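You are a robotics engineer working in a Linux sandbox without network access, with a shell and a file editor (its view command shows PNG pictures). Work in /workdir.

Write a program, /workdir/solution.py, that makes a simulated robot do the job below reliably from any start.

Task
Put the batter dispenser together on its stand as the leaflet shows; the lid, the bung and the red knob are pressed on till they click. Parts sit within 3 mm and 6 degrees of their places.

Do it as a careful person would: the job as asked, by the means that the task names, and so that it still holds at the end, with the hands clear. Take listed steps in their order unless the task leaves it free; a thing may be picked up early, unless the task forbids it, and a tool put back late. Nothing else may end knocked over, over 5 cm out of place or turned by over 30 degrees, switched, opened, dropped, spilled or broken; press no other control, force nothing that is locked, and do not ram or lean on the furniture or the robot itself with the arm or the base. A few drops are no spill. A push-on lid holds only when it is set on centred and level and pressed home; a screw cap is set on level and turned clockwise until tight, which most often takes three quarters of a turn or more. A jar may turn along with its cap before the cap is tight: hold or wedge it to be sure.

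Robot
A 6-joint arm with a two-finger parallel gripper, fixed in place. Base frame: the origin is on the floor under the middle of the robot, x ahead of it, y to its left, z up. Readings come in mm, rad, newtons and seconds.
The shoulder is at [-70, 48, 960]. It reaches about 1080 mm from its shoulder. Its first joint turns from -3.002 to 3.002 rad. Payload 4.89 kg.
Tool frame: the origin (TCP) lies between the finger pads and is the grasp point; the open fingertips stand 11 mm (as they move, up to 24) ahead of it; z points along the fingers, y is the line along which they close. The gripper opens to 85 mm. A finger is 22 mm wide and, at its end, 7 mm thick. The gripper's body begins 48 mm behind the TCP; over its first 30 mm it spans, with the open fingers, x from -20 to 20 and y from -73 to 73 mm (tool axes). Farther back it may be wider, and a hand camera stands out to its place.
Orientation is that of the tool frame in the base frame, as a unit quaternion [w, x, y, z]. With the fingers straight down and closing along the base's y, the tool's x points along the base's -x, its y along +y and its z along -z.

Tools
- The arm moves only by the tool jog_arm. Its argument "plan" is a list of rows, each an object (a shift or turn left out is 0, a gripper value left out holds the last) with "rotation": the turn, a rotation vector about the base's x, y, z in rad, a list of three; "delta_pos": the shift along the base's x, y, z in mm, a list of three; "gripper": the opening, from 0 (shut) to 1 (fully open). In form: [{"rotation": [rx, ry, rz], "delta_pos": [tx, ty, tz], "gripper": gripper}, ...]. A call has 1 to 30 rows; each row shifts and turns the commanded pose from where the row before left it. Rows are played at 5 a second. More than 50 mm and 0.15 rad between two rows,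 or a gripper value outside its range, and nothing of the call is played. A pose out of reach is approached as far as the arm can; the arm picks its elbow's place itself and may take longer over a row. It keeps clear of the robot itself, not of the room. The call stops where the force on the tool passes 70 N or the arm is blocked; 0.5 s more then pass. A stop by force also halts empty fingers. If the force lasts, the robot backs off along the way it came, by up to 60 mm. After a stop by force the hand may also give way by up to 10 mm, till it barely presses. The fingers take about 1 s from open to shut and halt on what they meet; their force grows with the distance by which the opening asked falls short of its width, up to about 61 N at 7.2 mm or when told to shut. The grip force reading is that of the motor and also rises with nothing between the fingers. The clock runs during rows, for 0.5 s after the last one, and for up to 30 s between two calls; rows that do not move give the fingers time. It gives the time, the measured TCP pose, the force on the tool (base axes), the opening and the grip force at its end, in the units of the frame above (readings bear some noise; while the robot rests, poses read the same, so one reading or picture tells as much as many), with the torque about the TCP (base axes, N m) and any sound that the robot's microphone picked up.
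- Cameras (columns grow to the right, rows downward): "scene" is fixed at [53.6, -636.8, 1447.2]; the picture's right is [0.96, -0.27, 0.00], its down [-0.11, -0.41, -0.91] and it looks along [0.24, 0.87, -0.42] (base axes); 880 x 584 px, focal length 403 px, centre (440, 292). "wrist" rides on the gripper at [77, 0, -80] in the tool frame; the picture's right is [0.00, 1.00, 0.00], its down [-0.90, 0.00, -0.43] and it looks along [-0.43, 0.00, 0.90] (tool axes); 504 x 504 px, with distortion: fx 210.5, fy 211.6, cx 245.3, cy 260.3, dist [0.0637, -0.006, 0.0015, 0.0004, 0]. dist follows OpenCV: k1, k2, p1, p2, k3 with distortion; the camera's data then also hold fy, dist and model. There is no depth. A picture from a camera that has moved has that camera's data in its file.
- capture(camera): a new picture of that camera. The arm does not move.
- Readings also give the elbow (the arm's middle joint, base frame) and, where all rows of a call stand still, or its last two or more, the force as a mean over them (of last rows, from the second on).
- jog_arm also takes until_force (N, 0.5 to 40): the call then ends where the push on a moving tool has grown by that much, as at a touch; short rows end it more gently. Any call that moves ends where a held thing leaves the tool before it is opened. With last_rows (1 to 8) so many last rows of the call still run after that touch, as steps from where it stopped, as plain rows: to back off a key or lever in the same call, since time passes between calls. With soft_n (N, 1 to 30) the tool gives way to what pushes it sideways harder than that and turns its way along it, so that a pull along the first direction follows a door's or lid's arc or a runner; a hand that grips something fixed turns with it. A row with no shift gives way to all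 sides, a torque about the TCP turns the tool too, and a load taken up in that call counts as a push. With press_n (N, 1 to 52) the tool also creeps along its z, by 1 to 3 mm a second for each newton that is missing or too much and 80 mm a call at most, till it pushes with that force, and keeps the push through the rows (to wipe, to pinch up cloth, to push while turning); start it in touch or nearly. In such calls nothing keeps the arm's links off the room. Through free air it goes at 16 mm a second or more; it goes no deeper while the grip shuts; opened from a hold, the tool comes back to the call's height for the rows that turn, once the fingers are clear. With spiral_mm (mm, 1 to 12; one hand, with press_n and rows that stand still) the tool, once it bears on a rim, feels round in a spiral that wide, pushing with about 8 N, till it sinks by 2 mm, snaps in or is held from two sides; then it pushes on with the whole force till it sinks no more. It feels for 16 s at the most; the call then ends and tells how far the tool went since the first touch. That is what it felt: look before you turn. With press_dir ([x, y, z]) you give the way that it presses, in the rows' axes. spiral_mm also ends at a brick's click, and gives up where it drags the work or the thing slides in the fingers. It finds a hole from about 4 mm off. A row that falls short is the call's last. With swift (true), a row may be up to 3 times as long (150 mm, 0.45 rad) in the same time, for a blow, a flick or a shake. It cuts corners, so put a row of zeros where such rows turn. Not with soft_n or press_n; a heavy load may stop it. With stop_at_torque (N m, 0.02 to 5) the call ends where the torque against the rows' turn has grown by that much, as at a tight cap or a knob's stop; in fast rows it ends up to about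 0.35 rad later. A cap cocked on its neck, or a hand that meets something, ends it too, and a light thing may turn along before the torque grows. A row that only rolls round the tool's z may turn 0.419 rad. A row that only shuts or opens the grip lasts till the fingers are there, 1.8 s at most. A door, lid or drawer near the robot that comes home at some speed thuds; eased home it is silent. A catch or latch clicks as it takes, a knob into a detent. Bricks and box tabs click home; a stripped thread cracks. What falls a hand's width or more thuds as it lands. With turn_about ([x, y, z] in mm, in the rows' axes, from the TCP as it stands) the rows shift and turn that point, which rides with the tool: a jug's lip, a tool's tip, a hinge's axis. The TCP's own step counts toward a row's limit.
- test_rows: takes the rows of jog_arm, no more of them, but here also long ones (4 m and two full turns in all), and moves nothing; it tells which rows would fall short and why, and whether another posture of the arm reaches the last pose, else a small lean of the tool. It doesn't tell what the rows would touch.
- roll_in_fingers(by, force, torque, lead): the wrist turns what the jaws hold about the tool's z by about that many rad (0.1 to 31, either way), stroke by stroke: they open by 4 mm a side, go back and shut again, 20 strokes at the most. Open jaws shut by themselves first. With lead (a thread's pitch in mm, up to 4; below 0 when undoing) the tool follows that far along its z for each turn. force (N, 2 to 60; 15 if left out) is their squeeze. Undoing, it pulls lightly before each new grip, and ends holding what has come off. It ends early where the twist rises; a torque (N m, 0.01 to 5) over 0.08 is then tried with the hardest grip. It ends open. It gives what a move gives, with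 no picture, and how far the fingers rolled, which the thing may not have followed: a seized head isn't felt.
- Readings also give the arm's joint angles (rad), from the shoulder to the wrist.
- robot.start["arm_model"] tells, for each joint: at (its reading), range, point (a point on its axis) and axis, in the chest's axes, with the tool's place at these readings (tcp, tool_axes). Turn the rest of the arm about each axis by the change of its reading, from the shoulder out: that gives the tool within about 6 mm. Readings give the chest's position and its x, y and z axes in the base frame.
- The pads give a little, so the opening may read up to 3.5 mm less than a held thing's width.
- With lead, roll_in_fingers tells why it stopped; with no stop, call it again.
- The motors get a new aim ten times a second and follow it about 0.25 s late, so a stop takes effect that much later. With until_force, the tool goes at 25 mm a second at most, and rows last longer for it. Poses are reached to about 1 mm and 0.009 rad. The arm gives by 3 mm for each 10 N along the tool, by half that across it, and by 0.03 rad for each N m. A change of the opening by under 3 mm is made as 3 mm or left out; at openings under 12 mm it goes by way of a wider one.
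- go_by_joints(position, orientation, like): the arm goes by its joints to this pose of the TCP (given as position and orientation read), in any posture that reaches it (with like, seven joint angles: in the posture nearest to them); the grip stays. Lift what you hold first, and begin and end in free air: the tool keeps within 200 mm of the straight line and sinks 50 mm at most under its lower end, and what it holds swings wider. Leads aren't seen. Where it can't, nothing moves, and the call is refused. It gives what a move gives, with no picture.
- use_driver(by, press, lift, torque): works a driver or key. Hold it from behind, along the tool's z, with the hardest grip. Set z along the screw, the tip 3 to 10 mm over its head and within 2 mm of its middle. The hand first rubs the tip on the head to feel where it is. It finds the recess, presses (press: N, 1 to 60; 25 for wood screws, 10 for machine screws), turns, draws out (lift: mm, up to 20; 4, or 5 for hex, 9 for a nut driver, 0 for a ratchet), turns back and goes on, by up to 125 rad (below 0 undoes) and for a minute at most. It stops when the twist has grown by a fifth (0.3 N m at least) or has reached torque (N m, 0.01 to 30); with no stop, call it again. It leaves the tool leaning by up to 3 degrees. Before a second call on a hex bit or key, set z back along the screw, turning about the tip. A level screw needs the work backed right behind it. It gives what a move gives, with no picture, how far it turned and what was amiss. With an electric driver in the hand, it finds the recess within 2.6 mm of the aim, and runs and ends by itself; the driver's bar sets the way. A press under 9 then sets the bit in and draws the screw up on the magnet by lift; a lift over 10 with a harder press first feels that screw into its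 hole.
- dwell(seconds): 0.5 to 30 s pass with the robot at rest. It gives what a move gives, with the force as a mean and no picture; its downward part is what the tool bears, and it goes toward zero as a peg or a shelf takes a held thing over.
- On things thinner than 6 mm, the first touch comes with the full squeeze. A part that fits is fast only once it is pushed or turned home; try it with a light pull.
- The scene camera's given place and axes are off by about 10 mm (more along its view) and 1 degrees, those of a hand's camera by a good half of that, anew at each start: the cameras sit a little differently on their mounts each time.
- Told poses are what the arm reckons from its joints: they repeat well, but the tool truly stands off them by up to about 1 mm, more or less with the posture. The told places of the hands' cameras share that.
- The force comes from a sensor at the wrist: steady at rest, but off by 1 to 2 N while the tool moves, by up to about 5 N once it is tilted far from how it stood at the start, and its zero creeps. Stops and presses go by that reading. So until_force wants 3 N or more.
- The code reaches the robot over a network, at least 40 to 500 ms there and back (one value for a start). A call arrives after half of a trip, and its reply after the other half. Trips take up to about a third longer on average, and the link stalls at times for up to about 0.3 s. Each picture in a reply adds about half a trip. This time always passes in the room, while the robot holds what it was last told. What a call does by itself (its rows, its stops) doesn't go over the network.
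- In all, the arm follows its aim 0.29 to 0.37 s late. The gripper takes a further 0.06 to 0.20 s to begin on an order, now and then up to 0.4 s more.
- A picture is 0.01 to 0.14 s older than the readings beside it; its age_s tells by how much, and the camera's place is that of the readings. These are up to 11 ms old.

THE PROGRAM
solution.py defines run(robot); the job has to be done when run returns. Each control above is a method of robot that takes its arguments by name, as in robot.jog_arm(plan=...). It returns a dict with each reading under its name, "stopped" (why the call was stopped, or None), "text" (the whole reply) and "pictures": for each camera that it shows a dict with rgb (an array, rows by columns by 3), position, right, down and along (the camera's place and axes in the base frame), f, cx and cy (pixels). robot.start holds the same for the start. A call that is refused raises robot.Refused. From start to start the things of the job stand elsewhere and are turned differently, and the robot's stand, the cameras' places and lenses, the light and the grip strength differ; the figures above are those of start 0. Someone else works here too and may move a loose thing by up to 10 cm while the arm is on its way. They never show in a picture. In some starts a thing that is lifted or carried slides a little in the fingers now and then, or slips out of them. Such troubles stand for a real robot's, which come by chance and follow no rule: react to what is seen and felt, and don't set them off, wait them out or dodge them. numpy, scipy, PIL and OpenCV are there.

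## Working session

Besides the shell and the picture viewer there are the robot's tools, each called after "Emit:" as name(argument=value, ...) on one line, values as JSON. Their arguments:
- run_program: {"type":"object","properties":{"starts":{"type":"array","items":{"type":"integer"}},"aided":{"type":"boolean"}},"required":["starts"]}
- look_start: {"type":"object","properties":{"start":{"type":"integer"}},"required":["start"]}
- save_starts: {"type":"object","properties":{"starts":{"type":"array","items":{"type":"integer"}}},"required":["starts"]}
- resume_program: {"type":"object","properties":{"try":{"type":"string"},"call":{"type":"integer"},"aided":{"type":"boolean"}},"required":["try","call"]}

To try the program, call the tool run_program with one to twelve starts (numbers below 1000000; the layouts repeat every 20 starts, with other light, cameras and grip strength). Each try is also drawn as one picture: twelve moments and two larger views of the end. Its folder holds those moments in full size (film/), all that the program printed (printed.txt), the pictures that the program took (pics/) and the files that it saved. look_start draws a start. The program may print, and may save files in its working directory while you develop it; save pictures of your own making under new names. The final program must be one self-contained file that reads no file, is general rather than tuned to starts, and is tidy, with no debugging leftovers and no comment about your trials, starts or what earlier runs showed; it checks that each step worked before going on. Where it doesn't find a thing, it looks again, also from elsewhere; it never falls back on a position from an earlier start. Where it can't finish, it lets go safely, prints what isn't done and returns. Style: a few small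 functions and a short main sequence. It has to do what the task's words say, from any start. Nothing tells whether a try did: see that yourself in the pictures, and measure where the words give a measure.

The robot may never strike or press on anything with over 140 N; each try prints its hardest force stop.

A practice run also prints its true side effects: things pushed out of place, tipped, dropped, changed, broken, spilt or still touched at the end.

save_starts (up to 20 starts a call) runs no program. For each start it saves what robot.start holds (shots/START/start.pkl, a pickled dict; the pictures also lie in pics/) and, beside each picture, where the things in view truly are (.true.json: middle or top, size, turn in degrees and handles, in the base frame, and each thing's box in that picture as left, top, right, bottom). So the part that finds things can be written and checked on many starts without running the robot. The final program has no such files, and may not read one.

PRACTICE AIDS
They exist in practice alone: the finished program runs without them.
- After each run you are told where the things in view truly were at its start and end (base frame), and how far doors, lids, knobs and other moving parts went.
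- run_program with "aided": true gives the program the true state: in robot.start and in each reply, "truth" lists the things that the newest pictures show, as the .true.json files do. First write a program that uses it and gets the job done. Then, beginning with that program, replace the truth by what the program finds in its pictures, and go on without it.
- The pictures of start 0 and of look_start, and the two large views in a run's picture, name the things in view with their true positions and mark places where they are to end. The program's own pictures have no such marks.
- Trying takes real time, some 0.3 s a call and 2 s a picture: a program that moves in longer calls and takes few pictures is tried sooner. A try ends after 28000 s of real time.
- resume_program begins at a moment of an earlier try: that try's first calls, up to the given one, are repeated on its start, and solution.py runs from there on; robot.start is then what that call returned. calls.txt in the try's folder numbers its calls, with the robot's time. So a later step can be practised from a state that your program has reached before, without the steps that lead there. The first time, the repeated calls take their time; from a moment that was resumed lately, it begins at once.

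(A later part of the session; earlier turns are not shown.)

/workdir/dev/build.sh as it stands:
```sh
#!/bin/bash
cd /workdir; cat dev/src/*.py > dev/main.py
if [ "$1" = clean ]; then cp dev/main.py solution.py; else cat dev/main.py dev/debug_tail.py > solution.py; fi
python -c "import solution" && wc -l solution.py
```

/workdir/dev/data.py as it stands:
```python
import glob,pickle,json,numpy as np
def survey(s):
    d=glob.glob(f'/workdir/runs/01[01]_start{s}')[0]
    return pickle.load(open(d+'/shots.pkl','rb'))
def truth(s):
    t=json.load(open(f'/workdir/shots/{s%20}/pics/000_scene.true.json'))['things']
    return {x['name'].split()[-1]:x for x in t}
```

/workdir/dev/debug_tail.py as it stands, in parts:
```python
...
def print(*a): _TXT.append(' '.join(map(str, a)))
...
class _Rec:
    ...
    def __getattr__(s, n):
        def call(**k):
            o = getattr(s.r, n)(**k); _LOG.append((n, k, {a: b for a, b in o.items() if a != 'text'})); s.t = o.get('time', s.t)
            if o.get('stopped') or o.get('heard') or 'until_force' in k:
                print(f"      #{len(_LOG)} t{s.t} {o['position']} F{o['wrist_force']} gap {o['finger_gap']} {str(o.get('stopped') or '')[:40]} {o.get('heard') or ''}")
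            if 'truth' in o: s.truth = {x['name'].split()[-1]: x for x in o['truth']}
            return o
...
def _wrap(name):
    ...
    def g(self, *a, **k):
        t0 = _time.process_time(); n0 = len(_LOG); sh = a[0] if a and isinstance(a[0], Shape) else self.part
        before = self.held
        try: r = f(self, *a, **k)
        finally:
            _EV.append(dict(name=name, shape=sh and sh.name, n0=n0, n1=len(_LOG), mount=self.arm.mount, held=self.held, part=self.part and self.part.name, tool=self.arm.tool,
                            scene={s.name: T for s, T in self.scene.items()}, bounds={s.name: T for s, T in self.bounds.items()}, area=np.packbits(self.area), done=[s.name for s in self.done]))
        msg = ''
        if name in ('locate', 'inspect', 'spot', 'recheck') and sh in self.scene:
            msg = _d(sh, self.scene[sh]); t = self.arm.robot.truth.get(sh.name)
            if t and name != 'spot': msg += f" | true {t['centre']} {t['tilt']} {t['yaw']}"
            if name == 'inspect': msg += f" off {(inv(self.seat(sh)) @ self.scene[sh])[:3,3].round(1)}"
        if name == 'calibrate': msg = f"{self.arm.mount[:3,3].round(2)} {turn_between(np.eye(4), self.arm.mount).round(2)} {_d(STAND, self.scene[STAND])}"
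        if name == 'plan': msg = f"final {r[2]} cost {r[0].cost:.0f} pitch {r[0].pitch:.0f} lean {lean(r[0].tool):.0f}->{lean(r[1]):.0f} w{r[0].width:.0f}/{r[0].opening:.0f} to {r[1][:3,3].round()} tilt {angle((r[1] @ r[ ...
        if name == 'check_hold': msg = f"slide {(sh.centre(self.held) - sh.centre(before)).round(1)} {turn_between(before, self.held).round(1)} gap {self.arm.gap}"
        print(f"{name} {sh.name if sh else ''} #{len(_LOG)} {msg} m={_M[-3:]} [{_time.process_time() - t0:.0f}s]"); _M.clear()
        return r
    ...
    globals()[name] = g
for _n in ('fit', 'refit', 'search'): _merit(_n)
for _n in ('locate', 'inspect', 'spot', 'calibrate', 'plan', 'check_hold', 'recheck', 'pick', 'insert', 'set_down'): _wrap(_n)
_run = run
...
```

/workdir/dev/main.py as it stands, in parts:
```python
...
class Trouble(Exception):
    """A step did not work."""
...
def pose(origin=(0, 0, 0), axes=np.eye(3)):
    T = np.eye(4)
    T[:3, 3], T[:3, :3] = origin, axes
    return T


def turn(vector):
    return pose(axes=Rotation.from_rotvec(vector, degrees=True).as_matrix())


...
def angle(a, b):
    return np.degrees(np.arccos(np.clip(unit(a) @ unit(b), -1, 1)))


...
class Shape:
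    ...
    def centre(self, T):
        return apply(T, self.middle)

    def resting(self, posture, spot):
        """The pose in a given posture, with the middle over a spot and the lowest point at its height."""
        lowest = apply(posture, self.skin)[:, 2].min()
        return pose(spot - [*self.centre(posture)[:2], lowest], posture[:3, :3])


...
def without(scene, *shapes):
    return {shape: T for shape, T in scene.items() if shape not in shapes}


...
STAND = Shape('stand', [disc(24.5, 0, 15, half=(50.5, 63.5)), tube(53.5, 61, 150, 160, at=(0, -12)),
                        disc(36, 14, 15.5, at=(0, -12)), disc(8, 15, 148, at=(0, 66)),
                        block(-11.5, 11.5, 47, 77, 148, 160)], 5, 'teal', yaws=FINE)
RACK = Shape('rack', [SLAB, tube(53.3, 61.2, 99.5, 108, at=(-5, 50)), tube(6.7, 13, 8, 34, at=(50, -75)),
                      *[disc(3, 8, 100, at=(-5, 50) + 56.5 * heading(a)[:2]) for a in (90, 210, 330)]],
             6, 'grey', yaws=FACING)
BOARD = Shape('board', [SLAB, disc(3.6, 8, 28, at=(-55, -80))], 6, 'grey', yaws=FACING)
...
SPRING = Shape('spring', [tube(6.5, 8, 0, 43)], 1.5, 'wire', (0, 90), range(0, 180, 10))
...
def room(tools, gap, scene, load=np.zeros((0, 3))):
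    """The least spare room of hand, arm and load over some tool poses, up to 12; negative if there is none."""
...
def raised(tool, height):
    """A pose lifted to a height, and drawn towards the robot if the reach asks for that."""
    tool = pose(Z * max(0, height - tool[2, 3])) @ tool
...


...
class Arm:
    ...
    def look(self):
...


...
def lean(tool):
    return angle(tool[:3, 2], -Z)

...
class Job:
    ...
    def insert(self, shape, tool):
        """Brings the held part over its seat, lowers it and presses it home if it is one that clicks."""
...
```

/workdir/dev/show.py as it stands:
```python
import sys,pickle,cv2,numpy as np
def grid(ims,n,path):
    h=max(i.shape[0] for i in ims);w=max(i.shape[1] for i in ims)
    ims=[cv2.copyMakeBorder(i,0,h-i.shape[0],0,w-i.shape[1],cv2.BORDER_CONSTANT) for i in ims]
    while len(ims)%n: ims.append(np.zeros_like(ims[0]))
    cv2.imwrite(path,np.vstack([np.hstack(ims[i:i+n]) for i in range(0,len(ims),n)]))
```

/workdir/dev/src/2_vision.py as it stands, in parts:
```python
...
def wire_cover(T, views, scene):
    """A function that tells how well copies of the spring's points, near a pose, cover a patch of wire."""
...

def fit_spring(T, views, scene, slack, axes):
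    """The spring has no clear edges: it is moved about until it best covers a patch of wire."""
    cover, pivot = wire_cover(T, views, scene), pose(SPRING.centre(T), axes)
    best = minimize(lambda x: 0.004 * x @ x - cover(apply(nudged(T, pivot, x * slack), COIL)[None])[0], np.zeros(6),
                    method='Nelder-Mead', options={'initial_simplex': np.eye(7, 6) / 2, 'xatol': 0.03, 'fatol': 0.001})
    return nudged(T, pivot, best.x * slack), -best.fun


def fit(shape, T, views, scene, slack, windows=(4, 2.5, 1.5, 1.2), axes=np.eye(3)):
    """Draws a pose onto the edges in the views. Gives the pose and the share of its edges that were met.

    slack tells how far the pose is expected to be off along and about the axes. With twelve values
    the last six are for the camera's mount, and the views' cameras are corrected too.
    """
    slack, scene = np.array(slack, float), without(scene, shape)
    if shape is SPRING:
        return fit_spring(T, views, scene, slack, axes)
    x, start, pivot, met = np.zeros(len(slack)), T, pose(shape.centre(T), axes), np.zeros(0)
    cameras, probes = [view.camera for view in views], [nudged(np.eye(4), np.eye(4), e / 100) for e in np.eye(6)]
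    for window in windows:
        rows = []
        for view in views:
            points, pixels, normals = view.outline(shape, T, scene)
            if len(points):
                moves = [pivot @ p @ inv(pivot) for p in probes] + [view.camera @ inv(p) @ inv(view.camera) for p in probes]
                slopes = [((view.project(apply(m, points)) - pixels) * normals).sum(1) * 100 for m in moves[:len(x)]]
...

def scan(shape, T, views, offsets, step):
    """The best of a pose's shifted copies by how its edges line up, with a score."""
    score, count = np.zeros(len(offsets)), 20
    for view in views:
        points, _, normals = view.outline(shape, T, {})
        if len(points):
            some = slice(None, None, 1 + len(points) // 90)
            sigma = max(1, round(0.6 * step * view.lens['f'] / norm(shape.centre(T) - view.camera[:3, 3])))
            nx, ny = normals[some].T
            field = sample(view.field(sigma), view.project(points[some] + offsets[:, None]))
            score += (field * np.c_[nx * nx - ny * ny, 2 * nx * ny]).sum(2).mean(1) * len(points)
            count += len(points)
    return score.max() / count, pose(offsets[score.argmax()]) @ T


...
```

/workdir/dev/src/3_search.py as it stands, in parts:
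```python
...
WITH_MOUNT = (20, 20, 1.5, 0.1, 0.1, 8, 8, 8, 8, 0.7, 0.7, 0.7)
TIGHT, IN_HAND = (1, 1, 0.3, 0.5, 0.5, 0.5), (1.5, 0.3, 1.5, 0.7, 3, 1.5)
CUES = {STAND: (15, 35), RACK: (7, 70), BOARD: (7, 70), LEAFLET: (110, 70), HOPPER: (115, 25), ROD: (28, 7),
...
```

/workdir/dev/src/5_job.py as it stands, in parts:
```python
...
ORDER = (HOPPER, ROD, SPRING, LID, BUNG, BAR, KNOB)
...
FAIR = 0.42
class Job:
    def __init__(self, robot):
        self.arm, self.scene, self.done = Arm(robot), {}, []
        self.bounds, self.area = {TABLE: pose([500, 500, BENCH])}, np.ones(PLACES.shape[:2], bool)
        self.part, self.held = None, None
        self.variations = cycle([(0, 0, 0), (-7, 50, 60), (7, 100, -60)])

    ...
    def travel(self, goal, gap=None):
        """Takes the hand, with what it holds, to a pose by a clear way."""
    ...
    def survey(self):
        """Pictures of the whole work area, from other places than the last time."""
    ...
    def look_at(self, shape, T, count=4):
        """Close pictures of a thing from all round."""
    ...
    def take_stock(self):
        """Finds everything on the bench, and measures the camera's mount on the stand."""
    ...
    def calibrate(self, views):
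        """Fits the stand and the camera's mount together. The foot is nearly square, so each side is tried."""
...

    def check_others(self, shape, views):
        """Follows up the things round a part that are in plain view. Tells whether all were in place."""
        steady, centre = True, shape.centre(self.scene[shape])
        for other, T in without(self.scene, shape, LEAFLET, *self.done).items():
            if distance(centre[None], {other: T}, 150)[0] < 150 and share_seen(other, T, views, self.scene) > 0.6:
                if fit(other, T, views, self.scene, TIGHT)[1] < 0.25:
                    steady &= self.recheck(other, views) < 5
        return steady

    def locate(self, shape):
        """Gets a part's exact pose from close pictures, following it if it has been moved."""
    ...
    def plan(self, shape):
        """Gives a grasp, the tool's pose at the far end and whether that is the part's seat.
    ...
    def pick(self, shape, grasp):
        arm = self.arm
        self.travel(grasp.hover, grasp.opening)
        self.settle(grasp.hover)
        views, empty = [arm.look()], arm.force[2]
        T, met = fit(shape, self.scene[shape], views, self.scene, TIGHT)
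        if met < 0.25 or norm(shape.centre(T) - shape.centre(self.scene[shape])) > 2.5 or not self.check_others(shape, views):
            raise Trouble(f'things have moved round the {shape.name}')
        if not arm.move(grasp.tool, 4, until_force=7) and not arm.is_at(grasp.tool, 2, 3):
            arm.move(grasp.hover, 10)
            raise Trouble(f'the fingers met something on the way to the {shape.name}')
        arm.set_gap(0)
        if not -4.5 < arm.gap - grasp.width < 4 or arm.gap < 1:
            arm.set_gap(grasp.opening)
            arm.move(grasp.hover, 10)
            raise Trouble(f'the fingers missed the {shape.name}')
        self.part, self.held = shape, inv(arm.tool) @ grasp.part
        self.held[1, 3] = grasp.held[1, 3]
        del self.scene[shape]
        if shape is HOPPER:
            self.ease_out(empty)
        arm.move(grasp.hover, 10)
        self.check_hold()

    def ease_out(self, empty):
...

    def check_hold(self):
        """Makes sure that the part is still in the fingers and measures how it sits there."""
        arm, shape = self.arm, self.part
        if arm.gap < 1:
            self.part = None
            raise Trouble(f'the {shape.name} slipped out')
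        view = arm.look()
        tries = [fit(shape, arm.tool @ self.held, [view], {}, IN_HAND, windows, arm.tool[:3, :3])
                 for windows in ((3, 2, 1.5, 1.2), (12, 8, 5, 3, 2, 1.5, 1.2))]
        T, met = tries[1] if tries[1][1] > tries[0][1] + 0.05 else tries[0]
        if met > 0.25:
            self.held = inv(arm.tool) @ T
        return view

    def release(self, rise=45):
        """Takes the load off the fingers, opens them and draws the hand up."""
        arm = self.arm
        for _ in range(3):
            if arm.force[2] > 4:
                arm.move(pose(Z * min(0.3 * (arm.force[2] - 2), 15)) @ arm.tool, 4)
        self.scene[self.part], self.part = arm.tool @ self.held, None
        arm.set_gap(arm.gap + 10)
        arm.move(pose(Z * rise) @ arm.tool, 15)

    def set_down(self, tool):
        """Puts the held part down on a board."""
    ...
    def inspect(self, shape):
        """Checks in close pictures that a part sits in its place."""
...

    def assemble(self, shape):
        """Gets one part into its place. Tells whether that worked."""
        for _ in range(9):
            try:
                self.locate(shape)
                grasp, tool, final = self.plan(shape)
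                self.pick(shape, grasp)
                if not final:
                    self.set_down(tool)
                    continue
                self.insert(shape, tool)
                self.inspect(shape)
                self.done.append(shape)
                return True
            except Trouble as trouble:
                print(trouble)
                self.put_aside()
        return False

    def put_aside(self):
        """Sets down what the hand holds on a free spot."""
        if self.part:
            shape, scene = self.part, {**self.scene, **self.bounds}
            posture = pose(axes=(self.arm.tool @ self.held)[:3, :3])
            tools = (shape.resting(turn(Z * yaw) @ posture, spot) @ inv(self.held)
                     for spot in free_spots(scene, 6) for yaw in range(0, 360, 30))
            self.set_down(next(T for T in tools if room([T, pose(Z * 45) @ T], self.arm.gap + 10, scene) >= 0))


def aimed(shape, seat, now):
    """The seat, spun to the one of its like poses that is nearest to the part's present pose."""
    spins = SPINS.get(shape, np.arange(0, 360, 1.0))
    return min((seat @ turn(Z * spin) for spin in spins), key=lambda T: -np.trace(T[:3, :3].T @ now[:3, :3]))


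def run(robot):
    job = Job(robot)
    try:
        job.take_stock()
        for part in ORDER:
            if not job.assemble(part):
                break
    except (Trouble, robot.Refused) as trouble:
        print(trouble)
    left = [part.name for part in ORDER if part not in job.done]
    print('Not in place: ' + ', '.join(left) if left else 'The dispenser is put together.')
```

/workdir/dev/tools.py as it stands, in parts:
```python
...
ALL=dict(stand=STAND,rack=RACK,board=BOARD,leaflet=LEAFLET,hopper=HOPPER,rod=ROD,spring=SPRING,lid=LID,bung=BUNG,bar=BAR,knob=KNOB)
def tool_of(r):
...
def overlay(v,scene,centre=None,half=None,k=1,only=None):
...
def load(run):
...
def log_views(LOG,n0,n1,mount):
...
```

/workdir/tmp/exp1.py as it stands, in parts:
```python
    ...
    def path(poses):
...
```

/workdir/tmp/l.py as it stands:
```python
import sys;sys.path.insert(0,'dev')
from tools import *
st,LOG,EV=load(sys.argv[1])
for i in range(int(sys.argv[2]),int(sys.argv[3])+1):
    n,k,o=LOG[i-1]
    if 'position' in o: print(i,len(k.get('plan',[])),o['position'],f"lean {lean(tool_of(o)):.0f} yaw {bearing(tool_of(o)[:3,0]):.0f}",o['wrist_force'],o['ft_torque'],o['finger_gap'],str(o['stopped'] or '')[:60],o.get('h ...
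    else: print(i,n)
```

```bash
cd /workdir && python tmp/l.py 017 109 127; cat > tmp/h.py <<'E'
import sys;sys.path.insert(0,'dev')
from tools import *
st,LOG,EV=load(sys.argv[1]);ims=[]
for ev in EV:
    if ev['name']=='check_hold' and ev['shape'] in sys.argv[2:] and ev['n1']>ev['n0']:
        v=log_views(LOG,ev['n0'],ev['n1'],ev['mount'])[0];sh=ALL[ev['shape']];T=ev['tool']@ev['held']
        t=[x for x in LOG[ev['n1']-1][2].get('truth',[]) if x['name'].split()[-1]==sh.name]
        if t: print(ev['n1'],sh.name,'err in tool',((sh.centre(T)-t[0]['centre'])@ev['tool'][:3,:3]).round(1),f"tilt {angle(T[:3,2],Z):.1f} true {t[0]['tilt']}")
        h=int(np.clip(norm(sh.half)*2.6,50,150))
        ims.append(overlay(v,{sh:T},sh.centre(T),h,200/h))
grid([cv2.resize(i,(400,400)) for i in ims],min(4,len(ims)),'tmp/o.png')
E
python tmp/h.py 017 spring lid hopper rod
```

```text
109 2 [619.1, 265.6, 846.5] lean 0 yaw -33 [-0.8, -0.1, -0.2] [0.01, -0.1, 0.01] 29.9  
110 capture
111 13 [619.5, 265.8, 801.6] lean 0 yaw -33 [-0.7, 0.1, -0.2] [-0.01, -0.1, 0.02] 29.9  
112 2 [619.6, 265.9, 801.7] lean 0 yaw -33 [-1.1, -0.2, 0.2] [0.03, -0.16, 0.0] 15.6  
113 6 [619.1, 265.9, 847.6] lean 1 yaw -33 [-1.0, -0.7, -0.7] [0.11, -0.12, -0.01] 15.6  
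114 capture
115 8 [618.4, 265.8, 1079.3] lean 0 yaw -33 [-0.9, -0.4, 0.0] [0.07, -0.11, -0.01] 15.6  
116 22 [591.4, 540.8, 1079.5] lean 0 yaw -150 [-1.2, -0.7, 0.0] [0.11, -0.18, 0.01] 15.2  
117 2 [590.5, 540.9, 1052.6] lean 0 yaw -150 [-0.6, -0.2, 0.2] [0.05, -0.08, 0.01] 15.2  
118 capture
119 2 [588.1, 539.1, 1052.0] lean 2 yaw -150 [-1.1, -0.3, -0.1] [0.04, -0.15, 0.02] 15.2  
120 30 [588.3, 538.9, 1043.3] lean 2 yaw -150 [-0.7, -0.1, 0.8] [0.03, -0.12, 0.02] 15.2 stopped in row 6: the force on the tool changed by as much a 
121 2 [588.7, 539.9, 1051.6] lean 3 yaw -149 [-0.8, 0.1, -0.2] [0.0, -0.11, 0.0] 15.2  
122 capture
123 2 [588.4, 539.8, 1053.6] lean 1 yaw -150 [-1.1, -0.2, -0.2] [0.04, -0.15, -0.01] 15.2  
124 30 [589.3, 539.8, 963.3] lean 1 yaw -150 [-0.7, -0.1, 0.1] [0.09, -0.16, 0.01] 15.2  
125 7 [589.1, 539.6, 945.9] lean 1 yaw -150 [0.2, 1.3, 0.9] [0.11, -0.18, 0.02] 15.2  
126 2 [589.1, 539.6, 945.9] lean 1 yaw -150 [-0.6, -0.1, 0.6] [0.03, -0.08, 0.02] 24.9  
127 9 [588.7, 539.7, 1053.6] lean 1 yaw -150 [-1.0, -0.2, -0.3] [0.04, -0.12, -0.02] 24.9  
38 hopper err in tool [-0.2 -0.6  1.3] tilt 1.1 true 0
42 hopper err in tool [-0.5 -0.4 -0.1] tilt 0.8 true 1
70 rod err in tool [-0.9  0.4  0.1] tilt 0.8 true 0
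74 rod err in tool [ 0.  -0.1  0.6] tilt 0.6 true 1
114 spring err in tool [-3.  -0.1 -1.3] tilt 3.7 true 1
118 spring err in tool [-3.5  0.  -1.3] tilt 2.7 true 0
122 spring err in tool [-2.9  0.  -0.1] tilt 1.8 true 3
151 lid err in tool [ 0.4  0.2 -0.3] tilt 0.4 true 0
```

View /workdir/tmp/o.png

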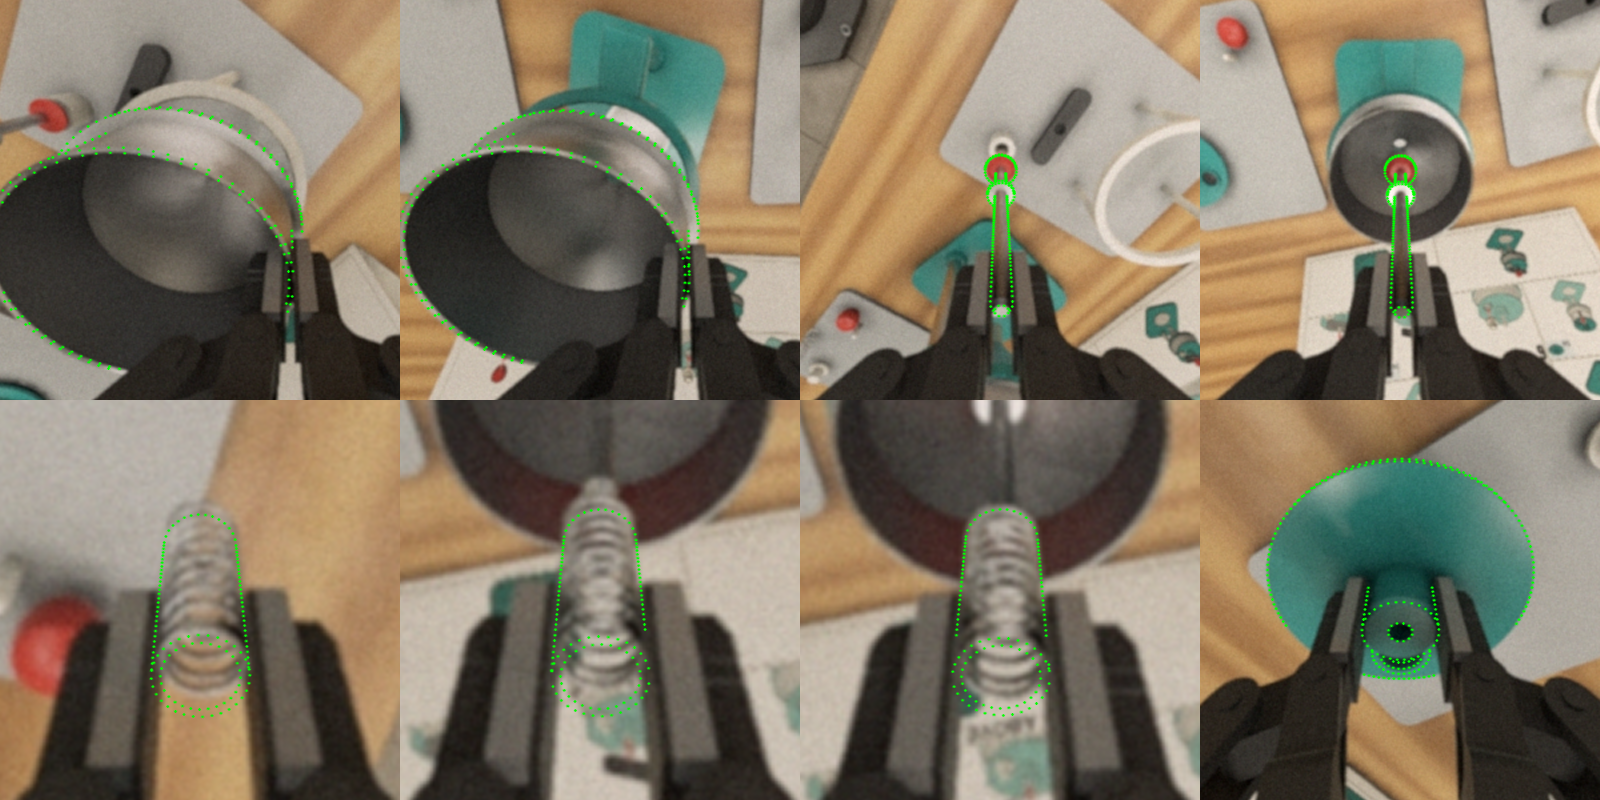

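```bash
cd /workdir && python - <<'E'
p='dev/src/2_vision.py';s=open(p).read()
s=s.replace('''    slack, scene = np.array(slack, float), without(scene, shape)
    if shape is SPRING:
        return fit_spring(T, views, scene, slack, axes)
''','''    slack, scene = np.array(slack, float), without(scene, shape)
''')
s=s.replace("def fit(shape, T, views, scene, slack, windows=(4, 2.5, 1.5, 1.2), axes=np.eye(3)):","def fit_edges(shape, T, views, scene, slack, windows, axes=np.eye(3)):")
s=s.replace("def fit_spring(T, views, scene, slack, axes):","def fit_spring(T, views, scene, slack):").replace("wire_cover(T, views, scene), pose(SPRING.centre(T), axes)","wire_cover(T, views, scene), pose(SPRING.centre(T))")
s=s.replace("The spring has no clear edges: it is moved","From afar the spring has no clear edges: it is moved")
s=s.replace('''def scan(shape''','''def fit(shape, T, views, scene, slack, windows=(4, 2.5, 1.5, 1.2)):
    """Fits a thing to some views. Gives its pose and a merit from 0 to 1."""
    return fit_spring(T, views, scene, slack) if shape is SPRING else fit_edges(shape, T, views, scene, slack, windows)


def scan(shape''')
open(p,'w').write(s)
p='dev/src/5_job.py';s=open(p).read()
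s=s.replace("tries = [fit(shape, arm.tool","tries = [fit_edges(shape, arm.tool")
open(p,'w').write(s)
E
cat > tmp/h2.py <<'E'
import sys;sys.path.insert(0,'dev')
from tools import *
st,LOG,EV=load('017');ims=[]
pl=[e for e in EV if e['name']=='plan' and e['shape']=='spring'][0];H=inv(tool_of(LOG[111][2]))@pl['scene']['spring'];H[1,3]=0
for ev in EV:
    if ev['name']=='check_hold' and ev['shape']=='spring':
        v=log_views(LOG,ev['n0'],ev['n1'],ev['mount'])[0];sh=SPRING
        t=[x for x in LOG[ev['n1']-1][2].get('truth',[]) if x['name'].split()[-1]==sh.name]
        for slack in ((1.5,.3,1.5,.7,3,1.5),(.5,.3,3,.5,1,.5)):
          for w in ((3,2,1.5,1.2),(12,8,5,3,2,1.5,1.2)):
            T,m=fit_edges(sh,ev['tool']@H,[v],{},slack,w,ev['tool'][:3,:3])
            print(ev['n1'],slack,w[0],f'{m:.2f}',((sh.centre(T)-t[0]['centre'])@ev['tool'][:3,:3]).round(1),f"tilt {angle(T[:3,2],Z):.1f} true {t[0]['tilt']}")
        ims.append(overlay(v,{sh:ev['tool']@H},sh.centre(T),55,5))
grid(ims,3,'tmp/o.png')
E
python tmp/h2.py
```

```text
114 (1.5, 0.3, 1.5, 0.7, 3, 1.5) 3 0.55 [-0.7  0.5  0.8] tilt 1.7 true 1
114 (1.5, 0.3, 1.5, 0.7, 3, 1.5) 12 0.58 [-0.5  0.5  0.5] tilt 2.1 true 1
114 (0.5, 0.3, 3, 0.5, 1, 0.5) 3 0.53 [-0.   0.5  0.5] tilt 1.1 true 1
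114 (0.5, 0.3, 3, 0.5, 1, 0.5) 12 0.52 [-0.   0.5  0.5] tilt 1.1 true 1
118 (1.5, 0.3, 1.5, 0.7, 3, 1.5) 3 0.47 [-1.  -0.   0.4] tilt 1.9 true 0
118 (1.5, 0.3, 1.5, 0.7, 3, 1.5) 12 0.50 [-0.4 -0.1  0.2] tilt 3.7 true 0
118 (0.5, 0.3, 3, 0.5, 1, 0.5) 3 0.44 [-0.2 -0.  -0.4] tilt 1.2 true 0
118 (0.5, 0.3, 3, 0.5, 1, 0.5) 12 0.42 [-0.3 -0.1 -0.4] tilt 1.0 true 0
122 (1.5, 0.3, 1.5, 0.7, 3, 1.5) 3 0.52 [-1.2  0.2 -0.4] tilt 0.3 true 3
122 (1.5, 0.3, 1.5, 0.7, 3, 1.5) 12 0.52 [-1.1  0.1 -0.4] tilt 0.2 true 3
122 (0.5, 0.3, 3, 0.5, 1, 0.5) 3 0.50 [-0.7  0.2 -1.3] tilt 1.7 true 3
122 (0.5, 0.3, 3, 0.5, 1, 0.5) 12 0.50 [-0.7  0.2 -1.3] tilt 1.6 true 3
```

```bash
cd /workdir && python - <<'E'
p='dev/src/5_job.py';s=open(p).read()
a=s.index("    def check_hold(self):");b=s.index("    def release(")
s=s[:a]+'''    def check_hold(self):
        """Makes sure that the part is still in the fingers, and measures how far it has slid there."""
        arm, shape = self.arm, self.part
        if arm.gap < 1:
            raise Trouble(f'the {shape.name} slipped out')
        view, self.leaning = arm.look(), max(self.leaning, lean(arm.tool))
        slack = (0.7 + self.leaning / 20, 0.3, 3, 0.5, 1.5 + self.leaning / 20, 0.7)
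        tries = [fit_edges(shape, arm.tool @ self.held, [view], {}, slack, windows, arm.tool[:3, :3])
                 for windows in ((3, 2, 1.5, 1.2), (12, 8, 5, 3, 2, 1.5, 1.2))]
        T, met = tries[1] if tries[1][1] > tries[0][1] + 0.05 else tries[0]
        if met > 0.25:
            self.held = inv(arm.tool) @ T
        return view

'''+s[b:]
s=s.replace("self.part, self.held = shape, inv(arm.tool) @ grasp.part","self.part, self.held, self.leaning = shape, inv(arm.tool) @ grasp.part, lean(arm.tool)")
s=s.replace("self.part, self.held = None, None","self.part, self.held, self.leaning = None, None, 0")
s=s.replace('''            self.check_hold()
            tool = aimed(''','''            view = self.check_hold()
            if fit(STAND, self.scene[STAND], [view], {**self.scene, shape: arm.tool @ self.held}, TIGHT)[1] < 0.25:
                raise Trouble('the stand has moved')
            tool = aimed(''')
a=s.index("    def assemble(self");b=s.index("def aimed(")
s=s[:a]+'''    def assemble(self, shape):
        """Gets one part into its place. Tells whether that worked."""
        upset = False
        for _ in range(9):
            try:
                if upset:
                    self.empty_hand()
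                    self.review()
                    upset = False
                self.locate(shape)
                grasp, tool, final = self.plan(shape)
                self.pick(shape, grasp)
                if not final:
                    self.set_down(tool)
                    continue
                self.insert(shape, tool)
                self.inspect(shape)
                self.done.append(shape)
                return True
            except Trouble as trouble:
                print(trouble)
                upset = True
        return False

    def empty_hand(self):
        """Sets down what the hand still holds on a free spot."""
        if self.part and self.arm.gap > 1:
            shape, scene = self.part, {**self.scene, **self.bounds}
            posture = pose(axes=(self.arm.tool @ self.held)[:3, :3])
            tools = (shape.resting(turn(Z * yaw) @ posture, spot) @ inv(self.held)
                     for spot in free_spots(scene, 6) for yaw in range(0, 360, 30))
            tool = next((T for T in tools if room([T, pose(Z * 45) @ T], self.arm.gap + 10, scene) >= 0), None)
            if tool is None:
                raise Trouble(f'no free spot for the {shape.name}')
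            self.set_down(tool)
        self.part = None


'''+s[b:]
s=s.replace('''    def check_others(self''','''    def review(self):
        """Looks over the whole bench again after a mishap, as anything loose may have moved."""
        views, scene = self.survey(), self.scene
        if fit(STAND, scene[STAND], views, scene, TIGHT)[1] < FAIR:
            on_stand = {shape: inv(scene[STAND]) @ scene.pop(shape) for shape in self.done}
            self.spot(STAND, views, 0.2)
            self.calibrate(views + self.look_at(STAND, scene[STAND]))
            scene.update({shape: scene[STAND] @ T for shape, T in on_stand.items()})
        for shape in (RACK, BOARD, *ORDER[len(self.done):]):
            if shape not in scene or fit(shape, scene[shape], views, scene, TIGHT)[1] < FAIR:
                self.spot(shape, views)

    def check_others(self''')
a=s.index("def run(robot)")
s=s[:a]+'''def run(robot):
    job = Job(robot)
    try:
        job.take_stock()
        for part in ORDER:
            if not job.assemble(part):
                break
        job.empty_hand()
        job.travel(raised(job.arm.tool, 1080))
    except (Trouble, robot.Refused) as trouble:
        print(trouble)
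    left = [part.name for part in ORDER if part not in job.done]
    print('Not in place: ' + ', '.join(left) if left else 'The dispenser is put together.')
'''
open(p,'w').write(s)
p='dev/src/3_search.py';s=open(p).read()
s=s.replace("TIGHT, IN_HAND = (1, 1, 0.3, 0.5, 0.5, 0.5), (1.5, 0.3, 1.5, 0.7, 3, 1.5)","TIGHT = (1, 1, 0.3, 0.5, 0.5, 0.5)")
open(p,'w').write(s)
p='dev/debug_tail.py';s=open(p).read()
s=s.replace("for _n in ('fit', 'refit', 'search')","for _n in ('fit_edges', 'fit', 'refit', 'search')").replace("'insert', 'set_down')","'insert', 'set_down', 'review')")
s=s.replace("if o.get('stopped') or o.get('heard') or 'until_force' in k:","if o.get('stopped') or o.get('heard'):")
s=s.replace("gap {self.arm.gap}\"","gap {self.arm.gap}\" + (f\" err {((sh.centre(self.arm.tool @ self.held) - t['centre']) @ self.arm.tool[:3,:3]).round(1)}\" if (t := self.arm.robot.truth.get(sh.name)) else '')")
open(p,'w').write(s)
E
dev/build.sh
```

```text
1155 solution.py
```

Emit:
run_program(starts=[41,42,44,45], aided=true)

```text
start 41: the program ran to its end; ended at 1137 s after 431 calls; force stops 0; side effects: none; picture: runs/018_start41/film.png
truly, at the start (base frame, mm): dispenser stand middle [465.0, 618.0, 815.0], turned -38.0 degrees; batter hopper middle [262.0, 781.0, 814.0], turned -38.0 degrees; valve rod middle [230.0, 648.0, 834.0], turned -38.0 degrees; valve spring middle [534.0, 484.0, 764.0], turned 42.0 degrees; lifting bar middle [240.0, 579.0, 749.0], turned -118.0 degrees; hopper lid middle [683.0, 432.0, 759.0], turned 1.0 degrees; filler bung middle [457.0, 333.0, 747.0], turned 16.0 degrees; red rod knob middle [593.0, 339.0, 756.0], turned 74.0 degrees; grey prep board middle [586.0, 437.0, 749.0], turned -49.0 degrees
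truly, at the end (base frame, mm): dispenser stand middle [465.0, 618.0, 815.0], turned -38.0 degrees; batter hopper middle [458.0, 609.0, 866.0], turned -68.0 degrees; valve rod middle [458.0, 608.0, 893.0], turned -116.0 degrees; valve spring middle [458.0, 608.0, 908.0], turned -168.0 degrees; lifting bar middle [240.0, 579.0, 749.0], turned -118.0 degrees; hopper lid middle [458.0, 609.0, 941.0], turned -38.0 degrees; filler bung middle [688.0, 474.0, 755.0], turned -14.0 degrees; red rod knob middle [593.0, 339.0, 756.0], turned 74.0 degrees; grey prep board middle [586.0, 437.0, 749.0], turned -49.0 degrees; beater whisk middle [952.0, 371.0, 819.0], turned -45.0 degrees; whisk rack middle [976.0, 346.0, 800.0], turned -45.0 degrees; beater whisk middle [1000.0, 322.0, 819.0], turned -45.0 degrees
Not in place: bung, bar, knob end t=1137.1 calls=431 cpu=100

start 42: the program ran to its end; ended at 3271 s after 1408 calls; force stops 0; side effects: none; picture: runs/018_start42/film.png
truly, at the start (base frame, mm): dispenser stand middle [447.0, 551.0, 815.0], turned -45.0 degrees; batter hopper middle [245.0, 710.0, 814.0], turned -30.0 degrees; valve rod middle [230.0, 574.0, 834.0], turned -30.0 degrees; valve spring middle [534.0, 185.0, 743.0], turned 152.0 degrees; lifting bar middle [148.0, 592.0, 750.0], turned 27.0 degrees; hopper lid middle [647.0, 380.0, 759.0], turned 116.0 degrees; filler bung middle [497.0, 387.0, 755.0], turned -89.0 degrees; red rod knob middle [522.0, 500.0, 749.0], turned 133.0 degrees; grey prep board middle [224.0, 664.0, 789.0], turned -30.0 degrees
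truly, at the end (base frame, mm): dispenser stand middle [447.0, 551.0, 815.0], turned -45.0 degrees; batter hopper middle [439.0, 543.0, 866.0], turned -56.0 degrees; valve rod middle [438.0, 543.0, 893.0], turned -34.0 degrees; lifting bar middle [148.0, 592.0, 750.0], turned 28.0 degrees; hopper lid middle [600.0, 401.0, 759.0], turned 116.0 degrees; filler bung middle [497.0, 387.0, 755.0], turned -89.0 degrees; red rod knob middle [522.0, 500.0, 749.0], turned 133.0 degrees; beater whisk middle [952.0, 300.0, 819.0], turned -45.0 degrees; grey prep board middle [573.0, 358.0, 749.0], turned -46.0 degrees; whisk rack middle [976.0, 276.0, 800.0], turned -45.0 degrees; beater whisk middle [1000.0, 252.0, 819.0], turned -45.0 degrees; wooden crank knob middle [919.0, 156.0, 753.0], turned -45.0 degrees
Not in place: spring, lid, bung, bar, knob end t=3270.4 calls=1408 cpu=257

start 44: the program ran to its end; ended at 1507 s after 605 calls; force stops 0; side effects: none; picture: runs/018_start44/film.png
truly, at the start (base frame, mm): dispenser stand middle [573.0, 500.0, 815.0], turned -40.0 degrees; batter hopper middle [439.0, 659.0, 814.0], turned -44.0 degrees; valve rod middle [392.0, 530.0, 834.0], turned -44.0 degrees; valve spring middle [682.0, 436.0, 743.0], turned 45.0 degrees; lifting bar middle [516.0, 607.0, 750.0], turned -124.0 degrees; hopper lid middle [713.0, 282.0, 759.0], turned 148.0 degrees; filler bung middle [597.0, 235.0, 755.0], turned 112.0 degrees; red rod knob middle [683.0, 156.0, 756.0], turned 14.0 degrees; grey prep board middle [714.0, 290.0, 749.0], turned -45.0 degrees
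truly, at the end (base frame, mm): dispenser stand middle [573.0, 500.0, 815.0], turned -40.0 degrees; batter hopper middle [566.0, 492.0, 866.0], turned 5.0 degrees; valve rod middle [566.0, 492.0, 893.0], turned 5.0 degrees; lifting bar middle [516.0, 608.0, 750.0], turned -124.0 degrees; hopper lid middle [566.0, 492.0, 941.0], turned -40.0 degrees; filler bung middle [592.0, 470.0, 943.0], turned -56.0 degrees; red rod knob middle [683.0, 156.0, 756.0], turned 14.0 degrees; grey prep board middle [408.0, 620.0, 789.0], turned -44.0 degrees; leaflet middle [773.0, 619.0, 868.0], turned -44.0 degrees
Not in place: bar, knob end t=1506.9 calls=605 cpu=177

start 45: the program ran to its end; ended at 1401 s after 571 calls; force stops 0; side effects: none; picture: runs/018_start45/film.png
truly, at the start (base frame, mm): dispenser stand middle [568.0, 490.0, 815.0], turned -53.0 degrees; batter hopper middle [409.0, 639.0, 814.0], turned -42.0 degrees; valve rod middle [365.0, 509.0, 834.0], turned -42.0 degrees; valve spring middle [707.0, 364.0, 764.0], turned -167.0 degrees; lifting bar middle [294.0, 568.0, 750.0], turned 28.0 degrees; hopper lid middle [831.0, 257.0, 758.0], turned -163.0 degrees; filler bung middle [636.0, 211.0, 755.0], turned -143.0 degrees; red rod knob middle [577.0, 383.0, 750.0], turned 109.0 degrees; grey prep board middle [379.0, 599.0, 789.0], turned -42.0 degrees
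truly, at the end (base frame, mm): dispenser stand middle [568.0, 490.0, 815.0], turned -53.0 degrees; batter hopper middle [557.0, 483.0, 866.0], turned 52.0 degrees; valve rod middle [558.0, 483.0, 893.0], turned 112.0 degrees; valve spring middle [557.0, 482.0, 908.0], turned -121.0 degrees; lifting bar middle [294.0, 569.0, 750.0], turned 28.0 degrees; hopper lid middle [831.0, 257.0, 758.0], turned -163.0 degrees; filler bung middle [636.0, 211.0, 755.0], turned -143.0 degrees; red rod knob middle [577.0, 383.0, 750.0], turned 109.0 degrees; grey prep board middle [723.0, 299.0, 749.0], turned -38.0 degrees
Not in place: spring, lid, bung, bar, knob end t=1400.8 calls=571 cpu=148
```

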